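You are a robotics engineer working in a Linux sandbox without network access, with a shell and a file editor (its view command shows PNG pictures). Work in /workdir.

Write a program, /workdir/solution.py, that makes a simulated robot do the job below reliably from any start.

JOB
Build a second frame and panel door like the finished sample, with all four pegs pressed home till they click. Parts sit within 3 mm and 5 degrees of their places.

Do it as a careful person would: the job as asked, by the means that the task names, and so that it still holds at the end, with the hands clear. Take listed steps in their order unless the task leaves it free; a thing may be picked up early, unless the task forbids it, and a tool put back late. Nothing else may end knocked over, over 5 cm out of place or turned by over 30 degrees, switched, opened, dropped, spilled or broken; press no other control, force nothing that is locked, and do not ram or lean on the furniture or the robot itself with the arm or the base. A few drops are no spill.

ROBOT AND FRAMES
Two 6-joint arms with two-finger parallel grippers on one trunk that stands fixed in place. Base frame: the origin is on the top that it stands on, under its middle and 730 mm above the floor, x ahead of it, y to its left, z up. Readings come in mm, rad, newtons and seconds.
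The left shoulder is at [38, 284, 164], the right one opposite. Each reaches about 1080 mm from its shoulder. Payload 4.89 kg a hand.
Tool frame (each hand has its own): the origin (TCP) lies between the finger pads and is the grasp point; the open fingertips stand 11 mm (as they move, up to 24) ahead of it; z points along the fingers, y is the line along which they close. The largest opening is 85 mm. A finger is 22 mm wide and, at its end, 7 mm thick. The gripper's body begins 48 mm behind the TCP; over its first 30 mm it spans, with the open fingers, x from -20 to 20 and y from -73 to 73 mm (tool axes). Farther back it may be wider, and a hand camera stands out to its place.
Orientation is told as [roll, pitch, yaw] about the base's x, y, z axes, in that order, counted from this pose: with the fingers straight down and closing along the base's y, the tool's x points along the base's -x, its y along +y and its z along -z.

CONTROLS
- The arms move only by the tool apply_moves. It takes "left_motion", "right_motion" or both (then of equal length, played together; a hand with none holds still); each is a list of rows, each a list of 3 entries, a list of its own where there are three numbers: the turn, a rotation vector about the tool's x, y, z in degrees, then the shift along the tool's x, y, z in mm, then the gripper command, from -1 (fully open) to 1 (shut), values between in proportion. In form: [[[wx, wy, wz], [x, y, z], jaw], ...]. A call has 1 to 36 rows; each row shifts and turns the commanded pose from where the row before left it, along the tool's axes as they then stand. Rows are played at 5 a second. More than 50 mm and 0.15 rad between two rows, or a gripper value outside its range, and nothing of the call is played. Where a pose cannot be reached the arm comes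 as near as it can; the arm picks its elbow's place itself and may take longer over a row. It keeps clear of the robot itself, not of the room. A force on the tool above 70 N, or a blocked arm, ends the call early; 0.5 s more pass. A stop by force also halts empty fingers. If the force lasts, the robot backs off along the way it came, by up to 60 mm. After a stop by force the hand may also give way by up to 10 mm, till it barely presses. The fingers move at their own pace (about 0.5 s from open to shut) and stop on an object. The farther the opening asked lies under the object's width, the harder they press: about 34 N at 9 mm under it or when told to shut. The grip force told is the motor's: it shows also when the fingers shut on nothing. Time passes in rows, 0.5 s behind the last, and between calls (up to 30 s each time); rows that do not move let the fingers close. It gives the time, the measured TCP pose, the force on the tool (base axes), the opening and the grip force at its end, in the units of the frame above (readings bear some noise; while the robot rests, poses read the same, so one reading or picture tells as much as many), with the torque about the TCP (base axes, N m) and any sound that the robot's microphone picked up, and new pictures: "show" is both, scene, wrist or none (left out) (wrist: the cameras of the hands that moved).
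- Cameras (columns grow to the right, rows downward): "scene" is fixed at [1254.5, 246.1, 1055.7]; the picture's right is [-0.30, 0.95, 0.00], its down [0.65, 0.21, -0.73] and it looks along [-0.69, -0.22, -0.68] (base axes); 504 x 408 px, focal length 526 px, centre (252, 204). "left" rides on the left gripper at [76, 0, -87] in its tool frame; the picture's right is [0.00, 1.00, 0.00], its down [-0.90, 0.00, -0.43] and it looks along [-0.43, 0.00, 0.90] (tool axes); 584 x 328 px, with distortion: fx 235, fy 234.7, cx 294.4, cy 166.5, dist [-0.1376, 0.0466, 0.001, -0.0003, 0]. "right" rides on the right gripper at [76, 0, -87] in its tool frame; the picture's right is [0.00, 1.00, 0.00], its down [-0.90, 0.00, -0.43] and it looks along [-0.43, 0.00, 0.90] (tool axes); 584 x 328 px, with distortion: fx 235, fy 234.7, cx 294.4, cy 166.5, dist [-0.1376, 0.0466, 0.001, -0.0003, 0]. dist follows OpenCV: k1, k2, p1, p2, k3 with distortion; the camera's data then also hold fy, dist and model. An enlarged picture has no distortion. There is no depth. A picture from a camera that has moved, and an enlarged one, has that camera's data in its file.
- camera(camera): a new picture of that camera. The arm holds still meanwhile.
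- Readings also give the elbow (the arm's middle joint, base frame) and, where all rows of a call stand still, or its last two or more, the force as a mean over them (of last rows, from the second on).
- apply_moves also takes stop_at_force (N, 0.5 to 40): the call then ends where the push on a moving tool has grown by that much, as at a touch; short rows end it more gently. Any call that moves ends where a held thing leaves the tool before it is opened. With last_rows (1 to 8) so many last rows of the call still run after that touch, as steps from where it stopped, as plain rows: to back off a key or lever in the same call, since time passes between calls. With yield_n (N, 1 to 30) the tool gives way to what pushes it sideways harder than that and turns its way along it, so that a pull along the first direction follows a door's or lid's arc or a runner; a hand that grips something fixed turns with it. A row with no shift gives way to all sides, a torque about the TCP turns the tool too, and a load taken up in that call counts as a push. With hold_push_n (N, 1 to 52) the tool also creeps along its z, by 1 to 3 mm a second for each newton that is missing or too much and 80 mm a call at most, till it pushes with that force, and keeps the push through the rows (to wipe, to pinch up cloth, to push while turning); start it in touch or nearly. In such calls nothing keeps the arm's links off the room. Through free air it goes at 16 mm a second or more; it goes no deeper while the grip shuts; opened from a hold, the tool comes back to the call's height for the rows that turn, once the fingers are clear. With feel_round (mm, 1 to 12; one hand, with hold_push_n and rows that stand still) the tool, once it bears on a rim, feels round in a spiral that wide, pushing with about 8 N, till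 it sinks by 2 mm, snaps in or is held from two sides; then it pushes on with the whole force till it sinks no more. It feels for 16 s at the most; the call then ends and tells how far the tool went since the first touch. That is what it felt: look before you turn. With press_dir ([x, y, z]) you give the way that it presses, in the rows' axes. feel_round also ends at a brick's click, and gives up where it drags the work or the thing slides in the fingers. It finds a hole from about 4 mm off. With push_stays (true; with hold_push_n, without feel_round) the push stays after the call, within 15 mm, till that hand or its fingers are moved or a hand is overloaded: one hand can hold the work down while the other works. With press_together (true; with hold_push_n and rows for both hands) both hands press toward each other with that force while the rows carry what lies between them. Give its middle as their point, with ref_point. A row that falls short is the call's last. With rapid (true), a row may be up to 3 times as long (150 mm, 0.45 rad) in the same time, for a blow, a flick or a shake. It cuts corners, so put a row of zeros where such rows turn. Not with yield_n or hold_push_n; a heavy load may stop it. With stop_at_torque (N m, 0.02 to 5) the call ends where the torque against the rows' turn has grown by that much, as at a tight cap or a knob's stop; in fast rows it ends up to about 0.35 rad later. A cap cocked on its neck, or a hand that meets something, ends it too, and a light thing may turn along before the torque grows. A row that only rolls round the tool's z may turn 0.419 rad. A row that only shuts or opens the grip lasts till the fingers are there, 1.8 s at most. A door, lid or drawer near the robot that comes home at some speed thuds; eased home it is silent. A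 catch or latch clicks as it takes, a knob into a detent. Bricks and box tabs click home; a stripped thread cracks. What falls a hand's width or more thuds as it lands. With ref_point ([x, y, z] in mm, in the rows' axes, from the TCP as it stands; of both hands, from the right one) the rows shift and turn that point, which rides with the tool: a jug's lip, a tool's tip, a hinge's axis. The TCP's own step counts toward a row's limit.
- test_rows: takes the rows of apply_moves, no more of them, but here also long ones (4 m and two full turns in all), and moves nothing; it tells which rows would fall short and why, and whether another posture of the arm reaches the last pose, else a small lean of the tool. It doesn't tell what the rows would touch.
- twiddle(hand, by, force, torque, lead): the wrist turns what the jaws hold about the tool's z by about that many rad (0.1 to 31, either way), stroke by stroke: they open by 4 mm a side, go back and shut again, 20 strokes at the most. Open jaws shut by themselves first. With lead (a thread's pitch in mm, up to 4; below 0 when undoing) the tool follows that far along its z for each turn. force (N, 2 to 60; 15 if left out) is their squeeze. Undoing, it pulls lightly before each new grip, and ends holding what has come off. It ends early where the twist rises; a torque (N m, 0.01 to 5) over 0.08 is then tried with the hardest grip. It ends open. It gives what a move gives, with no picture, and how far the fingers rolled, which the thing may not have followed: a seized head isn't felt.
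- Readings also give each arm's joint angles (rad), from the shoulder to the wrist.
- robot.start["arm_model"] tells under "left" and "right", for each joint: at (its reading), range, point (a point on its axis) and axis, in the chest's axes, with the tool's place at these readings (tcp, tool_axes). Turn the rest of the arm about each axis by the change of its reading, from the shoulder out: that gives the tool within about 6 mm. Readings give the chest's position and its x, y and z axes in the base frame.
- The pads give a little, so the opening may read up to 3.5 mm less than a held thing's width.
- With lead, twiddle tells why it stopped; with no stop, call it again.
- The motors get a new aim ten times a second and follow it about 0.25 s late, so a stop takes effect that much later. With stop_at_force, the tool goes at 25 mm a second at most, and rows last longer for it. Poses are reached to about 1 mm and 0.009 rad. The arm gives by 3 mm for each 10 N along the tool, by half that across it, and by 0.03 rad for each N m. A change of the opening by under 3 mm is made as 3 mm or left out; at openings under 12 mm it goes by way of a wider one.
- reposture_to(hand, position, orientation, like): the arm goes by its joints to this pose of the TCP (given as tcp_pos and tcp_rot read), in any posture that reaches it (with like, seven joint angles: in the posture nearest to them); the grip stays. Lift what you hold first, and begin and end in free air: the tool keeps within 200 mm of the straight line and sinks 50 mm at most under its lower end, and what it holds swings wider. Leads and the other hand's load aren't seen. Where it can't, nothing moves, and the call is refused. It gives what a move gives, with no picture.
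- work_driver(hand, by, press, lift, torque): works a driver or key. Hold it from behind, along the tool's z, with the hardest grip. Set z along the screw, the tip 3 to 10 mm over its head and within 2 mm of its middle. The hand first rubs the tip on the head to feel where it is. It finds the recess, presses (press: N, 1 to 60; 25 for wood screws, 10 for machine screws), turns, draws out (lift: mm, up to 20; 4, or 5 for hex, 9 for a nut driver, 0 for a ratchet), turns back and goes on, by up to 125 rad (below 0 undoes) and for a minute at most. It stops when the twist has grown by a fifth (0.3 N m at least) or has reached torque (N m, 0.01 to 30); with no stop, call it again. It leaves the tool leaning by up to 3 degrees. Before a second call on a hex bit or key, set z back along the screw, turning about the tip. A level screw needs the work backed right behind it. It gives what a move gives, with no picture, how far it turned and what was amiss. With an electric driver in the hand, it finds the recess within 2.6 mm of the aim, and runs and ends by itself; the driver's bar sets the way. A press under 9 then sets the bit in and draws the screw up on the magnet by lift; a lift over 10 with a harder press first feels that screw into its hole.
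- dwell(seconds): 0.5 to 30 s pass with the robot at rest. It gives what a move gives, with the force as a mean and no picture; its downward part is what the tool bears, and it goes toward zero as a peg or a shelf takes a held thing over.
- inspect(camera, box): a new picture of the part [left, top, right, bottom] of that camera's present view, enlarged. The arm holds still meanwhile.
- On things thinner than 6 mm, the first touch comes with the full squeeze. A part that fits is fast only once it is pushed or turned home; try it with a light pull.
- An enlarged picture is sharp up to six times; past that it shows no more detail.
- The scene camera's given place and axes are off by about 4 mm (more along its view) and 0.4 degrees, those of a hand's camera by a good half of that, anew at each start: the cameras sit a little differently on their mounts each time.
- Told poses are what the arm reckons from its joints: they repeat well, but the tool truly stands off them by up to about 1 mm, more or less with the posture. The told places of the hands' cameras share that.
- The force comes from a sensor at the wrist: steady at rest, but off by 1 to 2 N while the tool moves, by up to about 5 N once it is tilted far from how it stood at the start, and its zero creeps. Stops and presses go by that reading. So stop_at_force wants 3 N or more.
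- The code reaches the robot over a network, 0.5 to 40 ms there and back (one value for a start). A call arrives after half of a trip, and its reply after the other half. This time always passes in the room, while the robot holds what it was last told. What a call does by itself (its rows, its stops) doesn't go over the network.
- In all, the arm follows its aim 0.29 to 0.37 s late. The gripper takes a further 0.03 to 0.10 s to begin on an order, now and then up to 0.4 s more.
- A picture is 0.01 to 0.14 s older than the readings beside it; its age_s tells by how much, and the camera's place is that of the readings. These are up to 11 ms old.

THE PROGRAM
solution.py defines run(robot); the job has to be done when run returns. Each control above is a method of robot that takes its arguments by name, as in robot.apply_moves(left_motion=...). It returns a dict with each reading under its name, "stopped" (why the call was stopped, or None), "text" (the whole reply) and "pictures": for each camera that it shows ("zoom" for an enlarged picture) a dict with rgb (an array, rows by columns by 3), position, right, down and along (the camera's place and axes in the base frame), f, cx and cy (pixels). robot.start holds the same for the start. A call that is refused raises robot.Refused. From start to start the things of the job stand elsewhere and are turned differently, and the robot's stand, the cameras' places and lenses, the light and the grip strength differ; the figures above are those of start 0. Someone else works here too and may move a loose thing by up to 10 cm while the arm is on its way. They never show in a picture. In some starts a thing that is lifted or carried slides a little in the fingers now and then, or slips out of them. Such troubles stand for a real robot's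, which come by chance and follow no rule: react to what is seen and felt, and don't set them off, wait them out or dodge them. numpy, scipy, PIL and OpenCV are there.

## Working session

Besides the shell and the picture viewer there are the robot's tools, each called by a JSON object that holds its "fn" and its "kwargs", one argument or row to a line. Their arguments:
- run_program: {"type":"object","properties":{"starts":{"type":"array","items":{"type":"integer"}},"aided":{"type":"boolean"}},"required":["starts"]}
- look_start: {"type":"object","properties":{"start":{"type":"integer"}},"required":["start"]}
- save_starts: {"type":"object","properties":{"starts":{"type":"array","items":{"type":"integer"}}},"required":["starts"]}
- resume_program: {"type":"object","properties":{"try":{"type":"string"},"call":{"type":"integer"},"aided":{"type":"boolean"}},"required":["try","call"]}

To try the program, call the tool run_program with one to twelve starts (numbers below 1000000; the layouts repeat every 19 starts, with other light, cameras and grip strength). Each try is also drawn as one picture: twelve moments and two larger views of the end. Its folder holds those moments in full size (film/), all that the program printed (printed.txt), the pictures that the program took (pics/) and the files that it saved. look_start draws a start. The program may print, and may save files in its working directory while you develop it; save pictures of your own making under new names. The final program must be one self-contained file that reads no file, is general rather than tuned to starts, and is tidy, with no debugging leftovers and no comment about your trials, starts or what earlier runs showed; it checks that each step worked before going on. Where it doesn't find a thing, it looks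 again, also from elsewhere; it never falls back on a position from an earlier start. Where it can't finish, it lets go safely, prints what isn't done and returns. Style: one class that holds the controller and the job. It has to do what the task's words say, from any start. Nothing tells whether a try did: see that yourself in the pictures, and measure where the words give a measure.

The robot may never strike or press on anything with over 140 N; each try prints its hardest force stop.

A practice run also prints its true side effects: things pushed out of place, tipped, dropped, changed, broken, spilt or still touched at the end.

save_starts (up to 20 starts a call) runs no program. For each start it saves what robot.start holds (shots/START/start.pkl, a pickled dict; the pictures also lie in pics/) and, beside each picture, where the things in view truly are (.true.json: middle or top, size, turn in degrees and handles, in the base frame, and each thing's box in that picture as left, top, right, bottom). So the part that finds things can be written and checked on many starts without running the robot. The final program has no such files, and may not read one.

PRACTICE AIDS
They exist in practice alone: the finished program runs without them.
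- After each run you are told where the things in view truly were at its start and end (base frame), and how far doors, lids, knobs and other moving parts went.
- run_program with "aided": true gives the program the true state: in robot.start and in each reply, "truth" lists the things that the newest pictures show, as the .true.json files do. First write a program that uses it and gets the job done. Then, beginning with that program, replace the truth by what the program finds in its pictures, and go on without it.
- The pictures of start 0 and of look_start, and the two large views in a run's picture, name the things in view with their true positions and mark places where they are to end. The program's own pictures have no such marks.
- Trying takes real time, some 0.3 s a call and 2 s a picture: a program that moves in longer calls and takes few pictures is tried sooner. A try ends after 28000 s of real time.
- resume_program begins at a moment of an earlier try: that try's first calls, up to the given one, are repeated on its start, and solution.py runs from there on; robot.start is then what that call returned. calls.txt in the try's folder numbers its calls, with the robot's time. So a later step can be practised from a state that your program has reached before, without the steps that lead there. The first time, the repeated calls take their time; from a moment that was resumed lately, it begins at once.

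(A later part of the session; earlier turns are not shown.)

```bash
cd /workdir && cat src/30_arm.py
```

```text
    # ------------------------------------------------------------------ the arms

    def tool(self, yaw, pitch=0.0):
        """The tool's axes: a positive pitch swings the fingers toward the camera's side."""
        return self.turned(yaw, pitch) @ FINGERS_DOWN

    def pose(self, hand):
        rot = Rotation.from_euler("xyz", self.reply[f"{hand}_tcp_rot"]).as_matrix() @ FINGERS_DOWN
        return np.array(self.reply[f"{hand}_tcp_pos"], float), rot

    def opening(self):
        return self.reply[f"{self.hand}_opening"]

    def reach(self, hand, pos, rot):
        """What the arm has to spare at this pose (below zero if it must not go there), and its wrist's roll."""
        base, side = self.base[hand], SIDE[hand]
        x, y, z = (pos - 242 * rot[:, 2] - base).tolist()
        radius = math.hypot(x, y)
        if radius < 200:
            return -999.0, 0.0
        bearing = math.atan2(y, x) + side * math.asin(134 / radius)
        cos, sin = math.cos(bearing), math.sin(bearing)
        lean = math.atan2(rot[0, 2] * cos + rot[1, 2] * sin, -rot[2, 2])
        out, up = x * cos + y * sin - 100 * math.cos(lean), z - 100 * math.sin(lean)
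        span = math.hypot(out, up)
        if not 130 < span < 810:
            return -999.0, 0.0
        lift = math.atan2(up, out) + math.acos((425 ** 2 + span ** 2 - 392 ** 2) / (850 * span))
        elbow = base[0] + 425 * math.cos(lift) * cos + min(0.0, 138 * side * sin)
        link = np.array([cos * math.cos(lean), sin * math.cos(lean), math.sin(lean)]) @ rot
        roll = math.degrees(math.atan2(-link[1], -link[0]))
        spare = min(810 - span, elbow - ELBOW_LIMIT, base[2] + up - 130, 3 * (168 - abs(roll)),
                    math.hypot(*(pos - base)[:2]) - 150, base[0] + x - WRIST_LIMIT)
        return spare, roll

    def tall_things(self):
        """Boxes round the arms' feet, the post, the parked hand and the rack beyond the board's left end."""
        square = np.eye(3)
        tall = [(base * [1, 1, 0], square, np.array([68, 68, 230])) for base in self.base.values()]
        tall.append((np.zeros(3), square, np.array([35, 35, 900])))
        tall += [(self.aim[hand][0] + 170 * UP, square, np.array([110, 110, 200]))
                 for hand in self.parked if hand != self.hand]
        if self.board:
            tall.append((self.board.pos + self.board.rot @ [-160, 870, 0], self.board.rot, np.array([52, 300, 215])))
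        return tall

    @staticmethod
    def box_points(boxes, count):
        grid = np.array(list(itertools.product(np.linspace(-1, 1, count), repeat=3)))
        return np.vstack([middle + (grid * half) @ rot.T for middle, rot, half in boxes])

    @classmethod
    @functools.lru_cache(maxsize=64)
    def hand_points(cls, opening):
        """Points over the fingers, and over the rest of the hand with its camera, in the tool's frame."""
        boxes = cls.gripper_boxes(np.zeros(3), np.eye(3), opening)
        behind = [(np.array(middle), np.eye(3), np.array(half))
                  for middle, half in (((81, 0, -98), (26, 24, 24)), ((0, 0, -190), (40, 40, 110)))]
        return cls.box_points(boxes[:4], 5), cls.box_points(boxes[4:] + behind, 4)

    @staticmethod
    def between(start, goal, step, whole_turns=0, bulge=0.0, timing=0):
        """Poses from one pose to another; the turn comes early (timing 1), evenly (0) or late (-1)."""
        (first, axes), (last, end_axes) = start, goal
        change = axes.T @ end_axes
        tip = np.cross(UP, change[:, 2])
        swing = tip * math.acos(min(1.0, change[2, 2])) / max(np.linalg.norm(tip), 1e-9)
        twist = (Rotation.from_rotvec(-swing) * Rotation.from_matrix(change)).as_rotvec()[2] + 2 * math.pi * whole_turns
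        count = math.ceil(max((np.linalg.norm(last - first) + 3 * bulge) / step,
                              (1 + abs(timing)) * (np.linalg.norm(swing) + abs(twist)) / 0.14, 1))
        shares = np.arange(1, count + 1)[:, None] / count
        turns = shares + timing * shares * (1 - shares)
        rots = axes @ (Rotation.from_rotvec(turns * swing) * Rotation.from_rotvec(turns * twist * UP)).as_matrix()
        return list(zip(first + shares * (last - first) + np.sin(math.pi * shares) * [bulge, 0, 0], rots))

    def route(self, hand, start, goal, cargo=None):
        """Poses through free air that keep the arm, the hand and its cargo (points in its frame) clear; or None."""
        points = self.hand_points(self.jaw[hand])[1][::3]
        points = points if cargo is None else np.vstack([points, cargo])
        tall = self.tall_things()
        allowed = min([12.0] + [self.distance(pos + points @ rot.T, tall).min() - 2 for pos, rot in (start, goal)])
        spare, roll = self.reach(hand, *start)
        for bulge, timing, turns in itertools.product((0, 60, 130), (0, -1, 1), (0, 1, -1)):
            poses = self.between(start, goal, 45 if cargo is None else 32, turns, bulge, timing)
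            spares, rolls = np.array([self.reach(hand, *pose) for pose in poses]).T
            if (spares.min() > min(-15.0, spare - 1) and np.abs(np.diff(rolls, prepend=roll)).max() < 90
                    and all(self.distance(pos + points @ rot.T, tall).min() > allowed for pos, rot in poses)):
                return poses
        return None

    def rows(self, poses):
        pos, rot = self.aim[self.hand]
        rows = []
        for new_pos, new_rot in poses:
            turn = np.degrees(Rotation.from_matrix(rot.T @ new_rot).as_rotvec())
            rows.append([turn.tolist(), ((new_pos - pos) @ rot).tolist(), 1 - 2 * self.jaw[self.hand] / 85])
            pos, rot = new_pos, new_rot
        return rows

    def unobstructed(self, legs):
        """Whether the robot itself lets the working hand pass through these lists of poses."""
        stride = sum(map(len, legs)) // (36 - len(legs)) + 1
        rows = self.rows([pose for leg in legs for pose in leg[::-stride][::-1]])
        return "fall short" not in self.robot.test_rows(**{f"{self.hand}_motion": rows})["text"]

    def send(self, rows, **options):
        self.reply = self.robot.apply_moves(**{f"{self.hand}_motion": rows}, **options)
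        self.clicks += any(sound in self.reply["text"] for sound in ("snap", "click"))
        if self.reply["stopped"]:
            self.aim[self.hand] = self.pose(self.hand)

    def play(self, poses, **options):
        """Takes the working hand through these poses. Tells whether it got to the end unstopped."""
        self.parked.discard(self.hand)
        rows = self.rows(poses + poses[-1:])
        for first in range(0, len(rows), 36):
            self.send(rows[first:first + 36], **options)
            if self.reply["stopped"]:
                return False
        self.aim[self.hand] = poses[-1]
        return True

    def follow(self, poses):
        """Plays poses through free air, where nothing should stop the hand."""
        if not self.play(poses):
            raise RuntimeError(f"a move was stopped: {self.reply['stopped']}")
        pos, rot = self.pose(self.hand)
        miss = max(np.linalg.norm(pos - poses[-1][0]), 2 * self.angle_between(rot, poses[-1][1]))
        if miss > 2.5:
            self.aim[self.hand] = pos, rot
        if miss > 22:
            raise RuntimeError("the arm fell short")

    def move(self, pos, rot=None, step=25.0):
        start = self.aim[self.hand]
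        self.follow(self.between(start, (pos, start[1] if rot is None else rot), step))

    def feel(self, pos, force, rot=None, step=2.0):
        """Moves straight on till it gets there or the push has grown by this force. Tells whether it got there."""
        start = self.aim[self.hand]
        return self.play(self.between(start, (pos, start[1] if rot is None else rot), step), stop_at_force=force)

    def press(self, force, shift=(0, 0, 0)):
        """Presses down with this force while moving by this shift."""
        pos, rot = start = self.aim[self.hand]
        self.play([start] * 5 + self.between(start, (pos + shift, rot), 2.5), hold_push_n=force)

    def ease_off(self):
        """Lifts the hand off what it has pressed on. Gives the height that it had."""
        pos, rot = self.aim[self.hand] = self.pose(self.hand)
        self.play(self.between((pos, rot), (pos + 35 * UP, rot), 7.0))
        self.aim[self.hand] = self.pose(self.hand)
        self.rise()
        return pos[2]

    def trim(self, pos, rot):
        """Goes to a pose nearby, and takes out what the arm misses it by."""
        self.move(pos, rot)
        for _ in range(2):
            here = self.pose(self.hand)
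            if np.linalg.norm(here[0] - pos) < 0.4 and self.angle_between(here[1], rot) < 0.25:
                break
            self.aim[self.hand] = here
            self.move(pos, rot)

    def set_jaw(self, opening):
        self.jaw[self.hand] = min(opening, 85.0)
        self.send(self.rows([self.aim[self.hand]]))

    def close_on(self, width):
        """Grips a thing of this width. The jaws halt just short of a broad one, so that they do not strike it."""
        if width > 20:
            self.set_jaw(width + 1.5)
        self.set_jaw(max(width - 12, 0))
        if self.reply["stopped"]:
            self.set_jaw(self.jaw[self.hand])

    def rise(self):
        pos = self.aim[self.hand][0]
        if pos[2] < CLEAR_HEIGHT - 1:
            self.move(np.array([pos[0], pos[1], CLEAR_HEIGHT]), step=15.0)

    def travel(self, hand, pos, rot, then=()):
        """Takes a hand through free air to this pose, if it can get there and along the legs that follow."""
        self.use(hand)
        self.rise()
        if not self.load:
            self.jaw[hand] = 85.0
        start, cargo = self.aim[hand], self.load and self.load.points
        hub = np.array([430.0, 90.0 * SIDE[hand], 150.0])
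        low = np.minimum(start[0], [np.inf, np.inf, 150.0]), start[1]
        for lead, stops in itertools.product(([], [low]), ([], [(hub, rot)], [(hub, start[1])])):
            stops = [start, *lead, *stops, (pos, rot)]
            legs = [self.route(hand, first, second, cargo) for first, second in zip(stops, stops[1:])]
            if None not in legs and self.unobstructed(legs + list(then)):
                self.follow(sum(legs, []))
                return True
        return False

    def park(self):
        """Lifts the working hand high out of the other one's way."""
        hand, side = self.hand, SIDE[self.hand]
        if hand not in self.parked:
            if not self.travel(hand, np.array([190.0, 90.0 * side, 640.0]), self.tool(-47 * side)):
                raise RuntimeError("there is no way to the resting place")
            self.parked.add(hand)

    def use(self, hand):
        if hand != self.hand:
            self.park()
            self.hand = hand

    # ------------------------------------------------------------------ looking

    def lens_of(self, hand, picture):
        """A hand camera's data, with its place and axes in the tool's frame."""
        pos, rot = self.pose(hand)
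        return SimpleNamespace(place=(picture["position"] - pos) @ rot,
                               axes=np.array([picture["right"], picture["down"], picture["along"]]) @ rot,
                               f=picture["f"], centre=np.array([picture["cx"], picture["cy"]]),
                               dist=picture["dist"][:2], size=np.array(picture["rgb"].shape[1::-1]))

    def raw_pixels(self, hand, pos, rot, points):
        """Where points fall in the hand camera's own, distorted picture."""
        lens = self.lens[hand]
        local = ((points - pos) @ rot - lens.place) @ lens.axes.T
        flat = local[:, :2] / np.maximum(local[:, 2:], 1.0)
        square = np.minimum(np.sum(flat ** 2, axis=1, keepdims=True), 3.0)
        return lens.centre + lens.f * flat * (1 + lens.dist[0] * square + lens.dist[1] * square ** 2)

    def snap(self, points, border=10.0):
        """An enlarged picture from the working hand that frames these points."""
        hand, size = self.hand, self.lens[self.hand].size
        pos, rot = self.pose(hand)
        padded = np.vstack([points + border * np.array([x, y, 0]) for x in (-1, 1) for y in (-1, 1)])
        pixels = np.clip(self.raw_pixels(hand, pos, rot, padded), 0, size)
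        low, high = pixels.min(axis=0), pixels.max(axis=0)
        half = size / 2 * np.clip(np.max((high - low) / size), 0.2, 1.0)
        middle = np.clip((low + high) / 2, half, size - half)
        box = [round(float(edge)) for edge in (*(middle - half), *(middle + half))]
        picture = self.robot.inspect(camera=hand, box=box)["pictures"]["zoom"]
        return self.make_view(hand, picture, pos, rot, min(self.opening(), 85.0))

    def look(self, points, offset, hands=HANDS, border=10.0):
        """A view of these points from about this offset from their middle."""
        middle = (points.min(axis=0) + points.max(axis=0)) / 2
        options = []
        for hand in hands:
            roll_now = self.reach(hand, *self.aim[hand])[1]
            for yaw, pitch, shift in itertools.product(range(-180, 180, 30), (-12, 0, 13, 26, 42), (0, 50, 110)):
                rot = self.tool(yaw, pitch)
                pos = middle + offset + [shift, 0, 0] - rot @ self.lens[hand].place
                spare, roll = self.reach(hand, pos, rot)
                if spare > 0 and pos[2] >= CLEAR_HEIGHT:
                    pixels = self.raw_pixels(hand, pos, rot, points) / self.lens[hand].size
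                    outside = np.maximum(np.abs(pixels - [0.5, 0.35]) - [0.33, 0.3], 0).sum(axis=1).mean()
                    cost = 150 * outside + abs(roll - roll_now) / 90 + shift / 10 + 4 * (hand != self.hand)
                    options.append((cost + 10 / (spare + 5), hand, pos, rot))
        for _, hand, pos, rot in sorted(options, key=lambda option: option[0])[:25]:
            if self.clearance(pos, rot, 85.0, self.tall_things())[1] > 15 and self.travel(hand, pos, rot):
                return self.snap(points, border)
        raise RuntimeError("there is no place to look from")
```

```bash
cd /workdir && cat src/40_scene.py
```

```text
    # ------------------------------------------------------------------ keeping track of things

    def others(self, *parts):
        return [thing for thing in self.things if all(thing is not part for part in parts)]

    def loose(self, *kinds):
        return [thing for thing in self.things if thing.kind in kinds and not thing.fitted]

    def joined(self, part):
        """Whether a wooden part is stuck into another, or another into it."""
        return any(self.distance(self.footprint(first), self.boxes([second])).min() < -3.5
                   for other in self.others(part) if other.kind in WOODEN
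                   for first, second in ((part, other), (other, part)))

    def unfit(self, part):
        """Takes a part off the list of those in place, and with the first stile all the others."""
        gone = list(self.door.values()) if self.door.get("first stile") is part else [part]
        self.door = {slot: thing for slot, thing in self.door.items() if self.without([thing], gone)}
        for thing in gone:
            thing.fitted = False

    def sweep(self, hand):
        """Four views from above that cover this hand's half of the table."""
        views, rot = [], self.tool(0, 25.5)
        for x, y in ((520, 110), (520, 390), (420, 380), (360, 110)):
            eye = np.array([x, SIDE[hand] * y, 430.0])
            if self.travel(hand, eye - rot @ self.lens[hand].place, rot):
                views.append(self.snap(eye * [1, 1, 0] + np.array([[-300, -250, 0], [80, 250, 0]]), 0.0))
        return views

    def find_wooden(self, views, known):
        """The door's parts that these views show and that are not known yet."""
        found = []
        for kinds, count in ((["stile"], 2), (["wide rail", "narrow rail"], 3), (["panel"], 2)):
            wanted = count - sum(thing.kind in kinds for thing in known)
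            if wanted:
                found += self.find(views, kinds, wanted, *TABLE, known + found)
        return found

    def calibrate(self, views):
        """Measures how the working hand's camera sits, from views all round the parts that it has seen."""
        hand = self.hand
        handy = np.array([430.0, SIDE[hand] * 200.0, 0.0])
        seen = self.find(views, ["sample"], 1, *TABLE, []) if hand == "right" else []
        seen += self.find_wooden(views, seen)
        good = [self.part_at(part.kind, part.pos, self.heading(part)) for part in seen if part.kind in WOODEN]
        seen = [part for part in seen if part.kind not in WOODEN] + good
        if good:
            self.fit(good, views, self.without(seen, good), (7, 5, 4, 3, 2, 1.5), hand=hand)
        good = [part for part in good if part.support > 0.65]
        if not good:
            self.mount[hand] = np.zeros(6)
            raise RuntimeError("no part shows clearly")
        middle = min(good, key=lambda part: np.linalg.norm(part.pos - handy)).pos
        middle = handy + np.clip(middle - handy, [-30, -120, 0], [60, 120, 0])
        region = middle + np.array(list(itertools.product((-130, 130), (-130, 130), [PART_MID])))
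        around = []
        for yaw, pitch, height in CALIBRATION_POSES:
            if self.travel(hand, middle + height * UP, self.tool(yaw - 20 * SIDE[hand], pitch)):
                around.append(self.snap(region, 0.0))
        good = [part for part in good if np.linalg.norm(part.pos - middle) < 260] or good
        self.fit(good, around, self.without(seen, good), (7, 6, 5, 4, 3, 2, 1.5, 1.2), hand=hand)
        good = [part for part in good if part.support > 0.6]
        if len(around) < 4 or not good:
            self.mount[hand] = np.zeros(6)
            raise RuntimeError("the camera could not be calibrated")
        self.fit(good, around, self.without(seen, good), (1.2, 1, 0.8), hand=hand)

    @staticmethod
    def without(things, these):
        return [thing for thing in things if all(thing is not one for one in these)]

    def survey(self):
        """Looks over the whole table and finds whatever is not where it was last seen."""
        views = []
        for hand in sorted(HANDS, key=lambda hand: hand != self.hand):
            own = self.sweep(hand)
            if not self.mount[hand].any():
                self.calibrate(own)
                for view in own:
                    self.remount(view)
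            views += own
        known = [thing for thing in self.things if thing.kind not in WOODEN + ("peg",) or thing.fitted
                 or thing.kind != "peg" and self.refit(thing, views)]
        for kind in ("sample", "block"):
            if not any(thing.kind == kind for thing in known):
                known += self.find(views, [kind], 1, *TABLE, [])
        known += self.find_wooden(views, [thing for thing in known if thing.kind != "board"])
        if not self.board:
            boards = self.candidates(views, "board", TABLE[0], (330, 800), 1)
            if not boards:
                raise RuntimeError("the board is not to be seen")
            board = self.fit(boards, views, (), (8, 5, 3, 2))
            self.fence = self.find_fence(views, board, known)
            across = (self.fence.pos - board.pos) @ board.rot[:, 1]
            self.board = self.beside(board, "board", 0, across - FENCE_OFFSET, 0)
            self.fence = self.beside(self.board, "fence", 0, FENCE_OFFSET, 0)
            known += [self.board, self.fence]
        self.things = known
        self.complete_parts()
        self.add_pegs(views)

    def find_near(self, kind, place, known):
        """Looks at the patch round a place from two sides. Gives the part of this kind that is there, or None."""
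        patch = np.array([*place[:2], PART_MID]) + np.array(list(itertools.product((-170, 170), (-200, 200), [0])))
        views = [self.look(patch, np.array([20, side, 350]), border=0.0) for side in (-60, 60)]
        found = self.find(views, [kind], 1, place[:2], (260, 260), known)
        if not found or found[0].support < 0.8 or not self.is_flat(found[0]):
            found += self.find_fallen(views, kind, place[:2], (260, 260), known)
        return max((part for part in found if part.support > 0.58), key=lambda part: part.support, default=None)

    def complete_parts(self):
        """Takes a closer look at the parts that have shown poorly, and searches for those that have not shown."""
        doubtful = [part for part in self.loose(*WOODEN) if part.support < 0.7]
        self.things = self.others(*doubtful)
        for kind, count in PARTS_LIST.items():
            places = [part.pos for part in doubtful if part.kind == kind] + [self.fall] * (self.fall is not None)
            places += [self.board.pos + [x, y, 0] for y in (0, 200, -200, 400, -400) for x in (-60, 80)]
            while sum(thing.kind == kind for thing in self.things) < count:
                if not places:
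                    raise RuntimeError(f"a {kind} is not to be seen")
                part = self.find_near(kind, places.pop(0), self.things)
                self.things += [part] if part else []

    def add_pegs(self, views):
        """Notes the pegs that these views show, as far as some are missing."""
        wanted = 4 - sum(thing.kind == "peg" for thing in self.things)
        self.things += self.stored_pegs(views, self.things)[:wanted]
        spots = sorted((spot for view in views for spot in self.dark_spots(view, self.things)), key=lambda s: -s.merit)
        tried = []
        for spot in spots:
            x, y, _ = (spot.pos - self.board.pos) @ self.board.rot
            near = [peg.pos for peg in self.things if peg.kind == "peg"]
            if len(near) == 4 or len(tried) == 10 or spot.merit < 0.12:
                break
            fresh = all(np.linalg.norm((spot.pos - pos)[:2]) > 12 for pos in near + tried)
            if fresh and -260 < x < 200 and abs(y) < 550:
                tried.append(spot.pos)
                showing = [view for view in views if self.visible(view, spot.pos[None], [])[0]]
                peg = showing and self.settle_peg(spot, showing, self.things)
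                if peg and all(np.linalg.norm(peg.pos - pos) > 8 for pos in near):
                    self.things.append(peg)

    def search_pegs(self):
        """Looks along the board from over its back edge and its middle, till a loose peg is known."""
        for x, y in itertools.product((-150, 0, 130), (-220, -60, 100, -380, 300, 460)):
            patch = self.board.pos + np.array([[x - 90, y - 100, 6], [x + 90, y + 100, 6]]) @ self.board.rot.T
            views = []
            for offset in ([-30, 40, 250], [10, -40, 250]):
                try:
                    views.append(self.look(patch, np.array(offset)))
                except RuntimeError:
                    continue
            self.add_pegs(views)
            if self.loose("peg"):
                return
        raise RuntimeError("no peg is to be seen")

    def refit(self, part, views, reaches=(4, 2.5, 1.5, 1, 1)):
        """Corrects a thing's pose from these views, if it is about where it was. Tells whether it is."""
        trial = self.best_fit(part, views, self.others(part), reaches)
        if part.kind == "peg":
            trial.support *= self.peg_cover(trial, views, self.others(part))
        part.support = trial.support
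        if trial.support > 0.55:
            part.pos, part.rot = trial.pos, trial.rot
        return trial.support > 0.55

    def refit_round(self, part, views):
        """Corrects the poses of the things next to a part, but for the door's."""
        for thing in self.others(part, *self.door.values()):
            if thing.kind != "peg" and self.distance(self.footprint(part), self.boxes([thing])).min() < 45:
                self.refit(thing, views, (2.5, 1.5, 1))

    def peg_views(self, peg, reach, height):
        """Two views of the patch round a peg, from the sides where it is least hidden."""
        patch = peg.pos + np.array([[-reach, -reach, 0], [reach, reach, 0]])
        sides = [height * (0.3 * self.turned(self.heading(peg) + turn)[:, 0] + UP) for turn in range(0, 360, 45)]
        body = peg.pos + np.outer(np.linspace(-14, 14, 5), peg.rot[:, 0])
        blocked = [self.hidden(body, peg.pos + side, self.boxes(self.others(peg))).sum() for side in sides]
        first, second = min(itertools.combinations(range(8), 2), key=lambda pair: blocked[pair[0]] + blocked[pair[1]]
                            - abs((sides[pair[0]] - sides[pair[1]]) @ peg.rot[:, 1]) / 50)
        return [self.look(patch, sides[first], HANDS, 16.0), self.look(patch, sides[second], [self.hand], 16.0)]

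    def match_peg(self, peg, views):
        """The peg in these views that is likeliest to be this one; or None."""
        others = self.others(peg)
        for stored in self.stored_pegs(views, others):
            if np.linalg.norm(stored.pos - peg.pos) < 15:
                return stored
        spots = [spot for view in views for spot in self.dark_spots(view, others)]
        spots.sort(key=lambda spot: np.linalg.norm(spot.pos - peg.pos) / 60 - spot.merit)
        best, best_merit = None, 0.0
        for spot in [SimpleNamespace(pos=peg.pos, eye=views[0].eye, yaw=self.heading(peg))] + spots[:3]:
            found = self.settle_peg(spot, views, others)
            if found and all(np.linalg.norm(found.pos - thing.pos) > 7 for thing in others):
                merit = found.support - (0.45 if np.linalg.norm(found.pos - peg.pos) < 20 else 0.62)
                if merit > best_merit:
                    best, best_merit = found, merit
            if best_merit > 0.35:
                break
        return best

    def examine_peg(self, peg):
        """Measures a peg and its neighbours, also if they have rolled or been moved."""
        for reach, height in ((16, 175), (120, 260)):
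            views = self.peg_views(peg, reach, height)
            self.refit_round(peg, views)
            found = self.match_peg(peg, views)
            if found:
                peg.pos, peg.rot, peg.support = found.pos, found.rot, found.support
                shown = [other for other in self.without(self.loose("peg"), [peg])
                         if all(self.visible(view, self.extent([other]), []).all() for view in views)]
                self.things = self.others(*(other for other in shown if not self.refit(other, views)))
                return self.add_pegs(views)
        self.things = self.others(peg)
        raise RuntimeError("a peg is not where it was seen")

    def relocate(self, part):
        """Finds a part again that is no longer quite where it was."""
        if part.hole:
            return self.inspect_door()
        if part.kind == "peg":
            return self.examine_peg(part)
        found = self.find_near(part.kind, part.pos, self.others(part))
        if not found:
            self.unfit(part)
            raise RuntimeError(f"a {part.kind} is not where it was seen")
        parallel = found.rot[:, 0] @ part.rot[:, 0]
        if part.kind != "stile" and parallel < 0:
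            found.rot = found.rot @ self.turned(180)
        part.sided = found.sided or part.sided and abs(parallel) > 0.95 and np.linalg.norm(found.pos - part.pos) < 20
        part.pos, part.rot, part.support = found.pos, found.rot, found.support

    def confirm(self, part):
        """Measures a part from where the hand is. Tells whether it is still about where it was."""
        if part.hole:
            part.pos[:2] = self.measure_hole(part.hole)[:2]
            return True
        views = [self.snap(self.extent([part]), 16.0)]
        self.refit_round(part, views)
        if part.kind == "peg" and self.unit(views[0].eye - part.pos)[2] < 0.78:
            return self.peg_cover(part, views, self.others(part)) > 0.6     # too slanting a view to measure by
        if self.refit(part, views) and part.support > 0.7:
            return True
        if part.kind != "peg":
            others = self.others(part)
            trial = self.settle(self.fit([self.copy(part)], views, others, (12, 9, 6)), views, others)
            if trial.support > max(part.support, 0.6):
                if part.kind != "stile" and trial.rot[:, 0] @ part.rot[:, 0] < 0:
                    trial.rot = trial.rot @ self.turned(180)
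                part.pos, part.rot, part.support = trial.pos, trial.rot, trial.support
        return part.support > 0.55

    def find_groove(self, rail):
        """Looks at both sides of a wide rail, and turns its frame so that the groove faces +y."""
        contrasts = []
        for side in (1, -1):
            view = self.look(self.corners(self.boxes([rail])[0]), side * 125 * rail.rot[:, 1] + 185 * UP)
            if not self.refit(rail, [view]):
                return self.relocate(rail)
            contrasts.append(self.groove_contrast(rail, view, side, self.others(rail)))
        if None not in contrasts and max(contrasts) > 1.8 * min(contrasts):
            rail.rot = rail.rot @ self.turned(0 if contrasts[0] > contrasts[1] else 180)
            rail.sided = True
```

```bash
cd /workdir && cat src/50_handle.py
```

```text
    # ------------------------------------------------------------------ handling things

    def grasp(self, rot, corner, width, spreads, cost):
        """A way to hold a thing, in its frame: the fingertips' lowest edge or corner lies at this point."""
        lean = rot[2, 0]
        pos = corner - self.fingertip(width) * rot[:, 2] + 11 * np.sign(lean) * (abs(lean) > 0.1) * rot[:, 0]
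        return SimpleNamespace(pos=pos, rot=rot, width=width, spreads=spreads, cost=cost)

    def cross_grasps(self, along, width, depth, cost=0.0):
        """Ways to grip a part across this width, at this point along it and this far over its middle plane."""
        ways = []
        for yaw, pitch in itertools.product((0, 180), (0, -12, 12, -25, 25)):
            corner = np.array([along + np.sign(pitch) * (11 if yaw else -11), 0, depth])
            ways.append(self.grasp(self.tool(yaw, pitch), corner, width, (22, 14, 8),
                                   cost + abs(pitch) / (4 if depth > 0 else 8)))
        return ways

    def part_grasps(self, part):
        """Ways to take a wooden part: best deep and near its middle, else by its top edges or by a tenon."""
        (length, width, _), *tenons = KINDS[part.kind]["boxes"]
        depths = [(GRIP_DEPTH[part.kind], 0)] + [(SHALLOW_GRIP, 4)] * (part.kind != "panel")
        ways = [way for along in np.array([0, -1, 1, -2, 2]) * length / 8 for depth, cost in depths
                for way in self.cross_grasps(along, width, depth, cost + abs(along) / 15)]
        for along in (-86, 86) if "rail" in part.kind else ():
            ways += self.cross_grasps(along, tenons[0][1], -4.0, 11.0)
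        return ways

    def peg_grasps(self, peg):
        """Ways to pick a peg up from above."""
        if abs(self.slope(peg)) > 58:
            top = peg.pos - 7.5 * np.sign(self.slope(peg)) * peg.rot[:, 0]
            ways = [self.grasp(self.tool(yaw), top, 10, (14, 8), 0) for yaw in range(0, 360, 30)]
        else:
            ways = []
            for yaw, pitch in itertools.product(self.heading(peg) + np.array([0, 180]), PEG_PITCHES):
                cost = max(pitch / 10, -pitch / 7)
                ways += [*self.side_grasps(peg, yaw, pitch, cost), *self.end_grasps(peg, yaw + 90, pitch, cost + 3)]
        for way in ways:
            way.pos, way.rot = (way.pos - peg.pos) @ peg.rot, peg.rot.T @ way.rot
        return ways

    def side_grasps(self, peg, yaw, pitch, cost):
        """Ways to grip a lying peg across, in the base frame."""
        stations = (-9, -6, 3, 9) if pitch else (-7, -12, -2, -19, 8, 15, 19)
        for skew, along, depth in itertools.product((0, -14, 14), stations, (3.4, 2.2, 6.0)):
            yield self.grasp(self.tool(yaw + skew, pitch), peg.pos + along * peg.rot[:, 0] - depth * UP, 10,
                             (14, 9) if skew else (14, 8, 5),
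                             cost + abs(skew) / 4 + abs(along + 8) / 5 + abs(depth - 3.4))

    def end_grasps(self, peg, yaw, pitch, cost):
        """Ways to grip a peg from end to end, as where it lies close along something, in the base frame."""
        ends = peg.pos + np.outer((-16.5, 16.5), peg.rot[:, 0])
        asides = (0, -1.5, 1.5, -3, 3) if pitch else (0, -2, 2, -4, 4, -6, 6, -7.5, 7.5, -9, 9, -10, 10)
        for skew, aside, depth in itertools.product((0, -5, 5, -10, 10, -15, 15, -22, 22), asides, (3.4, 1.8)):
            way = self.grasp(self.tool(yaw + skew, pitch), peg.pos + aside * self.turned(yaw + skew)[:, 0] - depth * UP,
                             33, (12, 7), cost + abs(skew) / 6)
            x, _, z = ((ends - way.pos) @ way.rot).T
            overlap = min(11 - np.abs(x).max(), 1.5 * (self.fingertip(33) - z.max()))
            if overlap > 0.8:
                way.cost += 5 / overlap - 1
                yield way

    @staticmethod
    def holding(part, grasp):
        return part.pos + part.rot @ grasp.pos, part.rot @ grasp.rot

    def missed(self, part, grasp):
        """How often this grasp has failed on a part that lay here."""
        return sum(self.alike(self.holding(part, grasp), miss, 5) for miss in self.misses)

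    def obstacles(self, part):
        """Boxes round all that a hand must keep off while it handles this part."""
        boxes = self.boxes(self.others(part)) + self.tall_things()
        for sample in self.loose("sample"):
            boxes += [(sample.pos + sample.rot @ [x, y, 0], sample.rot, np.array([5, 5, 26]))
                      for x in (-113.5, 113.5) for y in (-83, 83)]
        return boxes

    def clearance(self, pos, rot, opening, obstacles):
        """The room round the pads (less the floor just under them) and round the rest of the hand."""
        pads, bulk = (pos + points @ rot.T for points in self.hand_points(opening))
        near = [box for box in obstacles if self.distance(pos, [box]) < 330]
        touch = min(self.distance(pads, near).min(), pads[:, 2].min())
        return touch if touch < 0.6 else self.distance(pads + 5 * UP, near).min(), self.distance(bulk, near).min()

    def spread(self, pose, grasp, obstacles):
        """The best opening to come to or leave this grasp with, and what its want of room costs; or None."""
        choices = []
        for n, extra in enumerate((0,) + grasp.spreads):
            pads, bulk = self.clearance(*pose, min(grasp.width + extra, 85), obstacles)
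            if pads > 0.8 and bulk > 3:
                choices.append((1.5 * max(0, 4 - pads) + max(0, 10 - bulk) / 3 + 0.8 * n, grasp.width + extra))
            elif n == 0:
                return None
            if n and choices and choices[-1][0] <= 0.8 * n:
                break
        return min(choices[1:], default=None)

    def plans(self, part, targets, grasps, hands=HANDS):
        """The ways to bring a part to one of these poses with one of these grasps, the best first."""
        obstacles = self.obstacles(part)
        options = []
        for hand, grasp in itertools.product(hands, grasps):
            pos, rot = self.holding(part, grasp)
            spare, roll = min(self.reach(hand, pos, rot), self.reach(hand, self.above(pos), rot))
            change = abs(roll - self.reach(hand, *self.aim[hand])[1]) / 200 + 3 * (hand != self.hand)
            change += 5 * self.missed(part, grasp)
            for target in targets if spare > 0 else ():
                pos, rot = self.holding(target, grasp)
                end_spare, end_roll = min(self.reach(hand, pos, rot), self.reach(hand, self.above(pos), rot))
                if end_spare > 0:
                    cost = grasp.cost + change + abs(end_roll - roll) / 150 + 20 / (min(spare, end_spare) + 6)
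                    options.append(SimpleNamespace(hand=hand, grasp=grasp, target=target, cost=cost))
        ready, spreads = [], {}
        for option in sorted(options, key=lambda option: option.cost) + [None]:
            while ready and (option is None or ready[0].cost <= option.cost):
                yield ready.pop(0)
            if option:
                ends = []
                for place in (part, option.target):
                    key = id(option.grasp), id(place)
                    if key not in spreads and None not in ends:
                        spreads[key] = self.spread(self.holding(place, option.grasp), option.grasp, obstacles)
                    ends.append(spreads.get(key))
                if None not in ends:
                    option.cost += ends[0][0] + ends[1][0] - 1.6
                    option.wide, option.release = ends[0][1], ends[1][1]
                    ready = sorted(ready + [option], key=lambda option: option.cost)

    @staticmethod
    def above(pos):
        return np.array([pos[0], pos[1], max(CLEAR_HEIGHT, pos[2] + 45)])

    def cargo(self, part, grasp):
        """A held part's points in the tool's frame."""
        pos, rot = self.holding(part, grasp)
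        return (self.footprint(part)[::3] - pos) @ rot

    def approach(self, part, targets, grasps):
        """Brings a hand over a part, by the best plan that the robot can follow. Gives that plan."""
        barred = []
        for plan in self.plans(part, targets, grasps):
            pick, place = self.holding(part, plan.grasp), self.holding(plan.target, plan.grasp)
            if any(hand == plan.hand and self.alike(pick, first, 25) and self.alike(place, second, 25)
                   for hand, first, second in barred):
                continue
            over = self.above(pick[0]), pick[1]
            onward = self.route(plan.hand, over, (self.above(place[0]), place[1]), self.cargo(part, plan.grasp))
            if onward and self.travel(plan.hand, *over, then=[[pick], [over], onward, [place]]):
                return plan
            barred.append((plan.hand, pick, place))
            if len(barred) == 40:
                break
        self.misses += [pick for _, pick, _ in barred]
        raise RuntimeError(f"there is no way to take a {part.kind}")

    def take(self, part, targets, grasps):
        """Closes the jaws on a part, for a move to one of its targets. Both are functions, asked after each look.

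        Gives the plan, or None if a wooden part has turned out to lie elsewhere, so that all is to be thought over.
        """
        expected = self.copy(part)
        for _ in range(5):
            if part.kind != "peg" and np.abs(self.extent([part]) - self.extent([expected])).max() > 12:
                return None
            plan = self.approach(part, targets(), grasps())
            before = self.copy(part)
            self.misses.append(self.holding(part, plan.grasp))
            if not self.confirm(part):
                self.relocate(part)
                continue
            if np.abs(self.extent([part]) - self.extent([before])).max() > 3:
                self.misses.pop()
                plan = self.approach(part, targets(), grasps())
                self.misses.append(self.holding(part, plan.grasp))
            pos, rot = self.holding(part, plan.grasp)
            self.jaw[self.hand] = min(plan.wide, 85.0)
            nearby = [thing for thing in self.others(self.board) if self.distance(pos, self.boxes([thing])) < 70]
            lowest = (pos + self.hand_points(plan.wide)[0] @ rot.T)[:, 2].min()
            lift = self.extent(nearby)[:, 2].max() + 7 - lowest
            self.move(pos + lift * UP, rot)
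            before = self.copy(part)
            if not self.confirm(part) or np.abs(self.extent([part]) - self.extent([before])).max() > 4:
                self.relocate(part)
                continue
            pos, rot = self.holding(part, plan.grasp)
            self.trim(pos + lift * UP, rot)
            touched = not self.feel(pos, 5.0, step=3.0)
            short = self.pose(self.hand)[0] - pos
            if short[2] > 2.5 or np.linalg.norm(short) > 4:
                self.aim[self.hand] = self.pose(self.hand)
                self.rise()
                self.relocate(part)
                continue
            if touched:
                self.move(pos + (short[2] + 1.0) * UP)
            plan.idle = self.reply[f"{self.hand}_wrist_force"][2]
            self.close_on(plan.grasp.width)
            if self.grips(plan):
                plan.part, plan.points = part, self.cargo(part, plan.grasp)
                self.load = plan
                self.misses.pop()
                return plan
            self.set_jaw(plan.wide)
            self.rise()
            self.relocate(part)
        raise RuntimeError(f"a {part.kind} could not be gripped")

    def come_shut(self, pos, yaws, then=()):
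        """Brings a hand to this place with its fingers shut and pointing down, turned to one of these yaws."""
        options = [(self.angle_between(self.tool(yaw), self.aim[hand][1]) + 500 * (hand != self.hand), hand, yaw)
                   for hand in HANDS for yaw in yaws]
        for _, hand, yaw in sorted(options):
            rot = self.tool(yaw)
            poses = [(stop, rot) for stop in (self.above(pos), pos, *then)]
            legs = [[pose] for pose in poses[1:]]
            if min(self.reach(hand, *pose)[0] for pose in poses) > 0 and self.travel(hand, *poses[0], then=legs):
                self.jaw[hand] = 0.0
                return self.move(pos)
        raise RuntimeError("no hand gets there to push")

    def release(self, opening):
        self.load = None
        self.set_jaw(opening)
        self.rise()

    def bring_over(self, plan, target):
        """Lifts the load and carries it over a target."""
        pos, rot = self.holding(target, plan.grasp)
        if not self.travel(self.hand, self.above(pos), rot):
            raise RuntimeError(f"there is no way to carry a {plan.part.kind}")
        if not self.grips(plan):
            raise RuntimeError(f"a {plan.part.kind} slipped out of the fingers")

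    def grips(self, plan):
        return abs(self.opening() + 1 - plan.grasp.width) < 4

    def check_load(self, plan):
        """Measures how the load sits in the jaws and corrects the grasp. Gives by how much it has slid."""
        part, grasp = plan.part, plan.grasp
        pos, rot = self.pose(self.hand)
        expected = self.new_part(part.kind, pos - rot @ grasp.rot.T @ grasp.pos, rot @ grasp.rot.T)
        view = self.snap(self.extent([expected]))
        reaches = (3, 2, 1.5, 1, 0.8, 0.8) if part.kind == "peg" else (9, 7, 5, 3, 2, 1.2, 1.2)
        held = self.fit([self.copy(expected)], [view], (), reaches, free=True)
        if held.support < 0.55:
            return math.inf
        if part.kind == "peg":
            # One picture tells little of so small a thing's depth and tilt, so only its tip is followed.
            eye, tip = ((point - expected.pos) @ expected.rot for point in (view.eye, held.pos + 16 * held.rot[:, 0]))
            shift = eye + (tip - eye) * eye[2] / (eye[2] - tip[2]) - [16, 0, 0]
            held = self.new_part("peg", expected.pos + expected.rot @ shift, expected.rot)
        grasp.pos, grasp.rot = (pos - held.pos) @ held.rot, held.rot.T @ rot
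        return np.abs(self.extent([held]) - self.extent([expected])).max()

    def set_down(self, plan, target, leeway):
        """Lowers the load onto a target and lets it go, unless it bears on something more than leeway above it."""
        pos, rot = self.holding(target, plan.grasp)
        self.move(pos + 30 * UP, rot)
        self.feel(pos + 0.3 * UP, 5.0, step=3.0)
        if self.pose(self.hand)[0][2] > pos[2] + leeway:
            raise RuntimeError(f"something lies where a {plan.part.kind} is to go")
        self.release(plan.release)
        plan.part.pos, plan.part.rot = target.pos.copy(), target.rot.copy()

    def loosen(self, part):
        """Draws a part that is joined to others, or too near them to be gripped, away by the fingertips on its top."""
        def room(shift):
            gaps = self.distance(self.footprint(part) + shift, self.boxes(self.others(part, self.board, self.fence)))
            return min(gaps.min(), 20) + np.minimum(gaps, 25).mean() - abs(part.pos + shift - self.board.pos)[0] / 20

        for _ in range(5):
            joined = self.joined(part)
            if not joined and next(self.plans(part, [part], self.part_grasps(part)), None):
                return
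            length, turn = (40, 90) if joined else (20, 15)
            shift = max((length * self.turned(self.heading(part) + yaw)[:, 0] for yaw in range(0, 360, turn)), key=room)
            top = part.pos + (PART_TOP - PART_MID + self.fingertip(0)) * UP
            self.come_shut(top + 15 * UP, self.heading(part) + np.arange(0, 360, 90), [top, top + shift])
            self.feel(top - 4 * UP, 4.0)
            self.press(8.0, shift)
            self.ease_off()
            part.pos = part.pos + shift / 2
            self.relocate(part)
        raise RuntimeError(f"a {part.kind} does not come free")

    def carry(self, part, targets):
        """Picks a part up and lays it down at one of these poses, unless it turns out to have been moved."""
        if part.kind != "peg":
            self.loosen(part)
        grasps = self.peg_grasps if part.kind == "peg" else self.part_grasps
        plan = self.take(part, lambda: targets, lambda: grasps(part))
        if plan:
            self.bring_over(plan, plan.target)
            if part.kind != "peg":
                self.check_load(plan)
            self.set_down(plan, plan.target, 9.0)
            if not self.confirm(part):
                self.relocate(part)

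    def free_places(self, part, keep_off, wish):
        """Places on the board where a part can lie clear of everything, the nearest to this point first."""
        cell, board = 5.0, self.board
        xs, ys = np.arange(-175, 176, cell), np.arange(-530, 531, cell)
        points = board.pos + np.stack(np.broadcast_arrays(xs[:, None], ys[None], 13.0), -1) @ board.rot.T
        free = (self.distance(points, self.boxes(self.others(part, board)) + keep_off) > 8).astype(np.uint8)
        length, width, _ = np.max(KINDS[part.kind]["boxes"], axis=0)
        places = []
        for yaw in (180,) if part.kind == "peg" else (0, 90):
            room = np.add((length, width), {"peg": (24, 40), "panel": (6, 6)}.get(part.kind, (6, 24)))
            kernel = np.ones([int(side / cell) + 1 for side in (room[::-1] if yaw == 90 else room)], np.uint8)
            fits = cv2.erode(free, kernel, borderType=cv2.BORDER_CONSTANT, borderValue=0)
            spare = np.minimum(cv2.distanceTransform(fits, cv2.DIST_L2, 3) * cell, 25)
            costs = np.linalg.norm(points - wish, axis=-1) - 6 * spare
            places += [(costs[i, j], points[i, j], yaw) for i, j in np.argwhere(fits)]
        chosen = []
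        for _, point, yaw in sorted(places, key=lambda place: place[0]):
            if all(np.linalg.norm(point - other) > 60 for other, _ in chosen):
                chosen.append((point, yaw))
                yield self.part_at(part.kind, point, self.heading(board) + yaw)

    def laid_like(self, peg, place):
        """A peg's pose for laying it down at this place, as it slopes now, just over the board."""
        slope = min(max(self.slope(peg), -45), 45)
        height = BOARD_TOP + 0.5 + self.peg_height(slope)
        return self.new_part("peg", [place.pos[0], place.pos[1], height], self.turned(self.heading(place), slope))

    def put_aside(self, part, keep_off, wish=None):
        """Moves a loose thing to a free place on the board, outside these boxes."""
        if part.kind == "peg":
            self.examine_peg(part)
        else:
            self.loosen(part)
        for place in itertools.islice(self.free_places(part, keep_off, part.pos if wish is None else wish), 8):
            if part.kind == "peg":
                targets, grasps = [self.laid_like(part, place)], self.peg_grasps(part)
            else:
                targets, grasps = [place, self.beside(place, part.kind, 0, 0, 180)], self.part_grasps(part)
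            if next(self.plans(part, targets, grasps), None):
                return self.carry(part, targets)
        raise RuntimeError(f"a {part.kind} cannot be moved aside")
```

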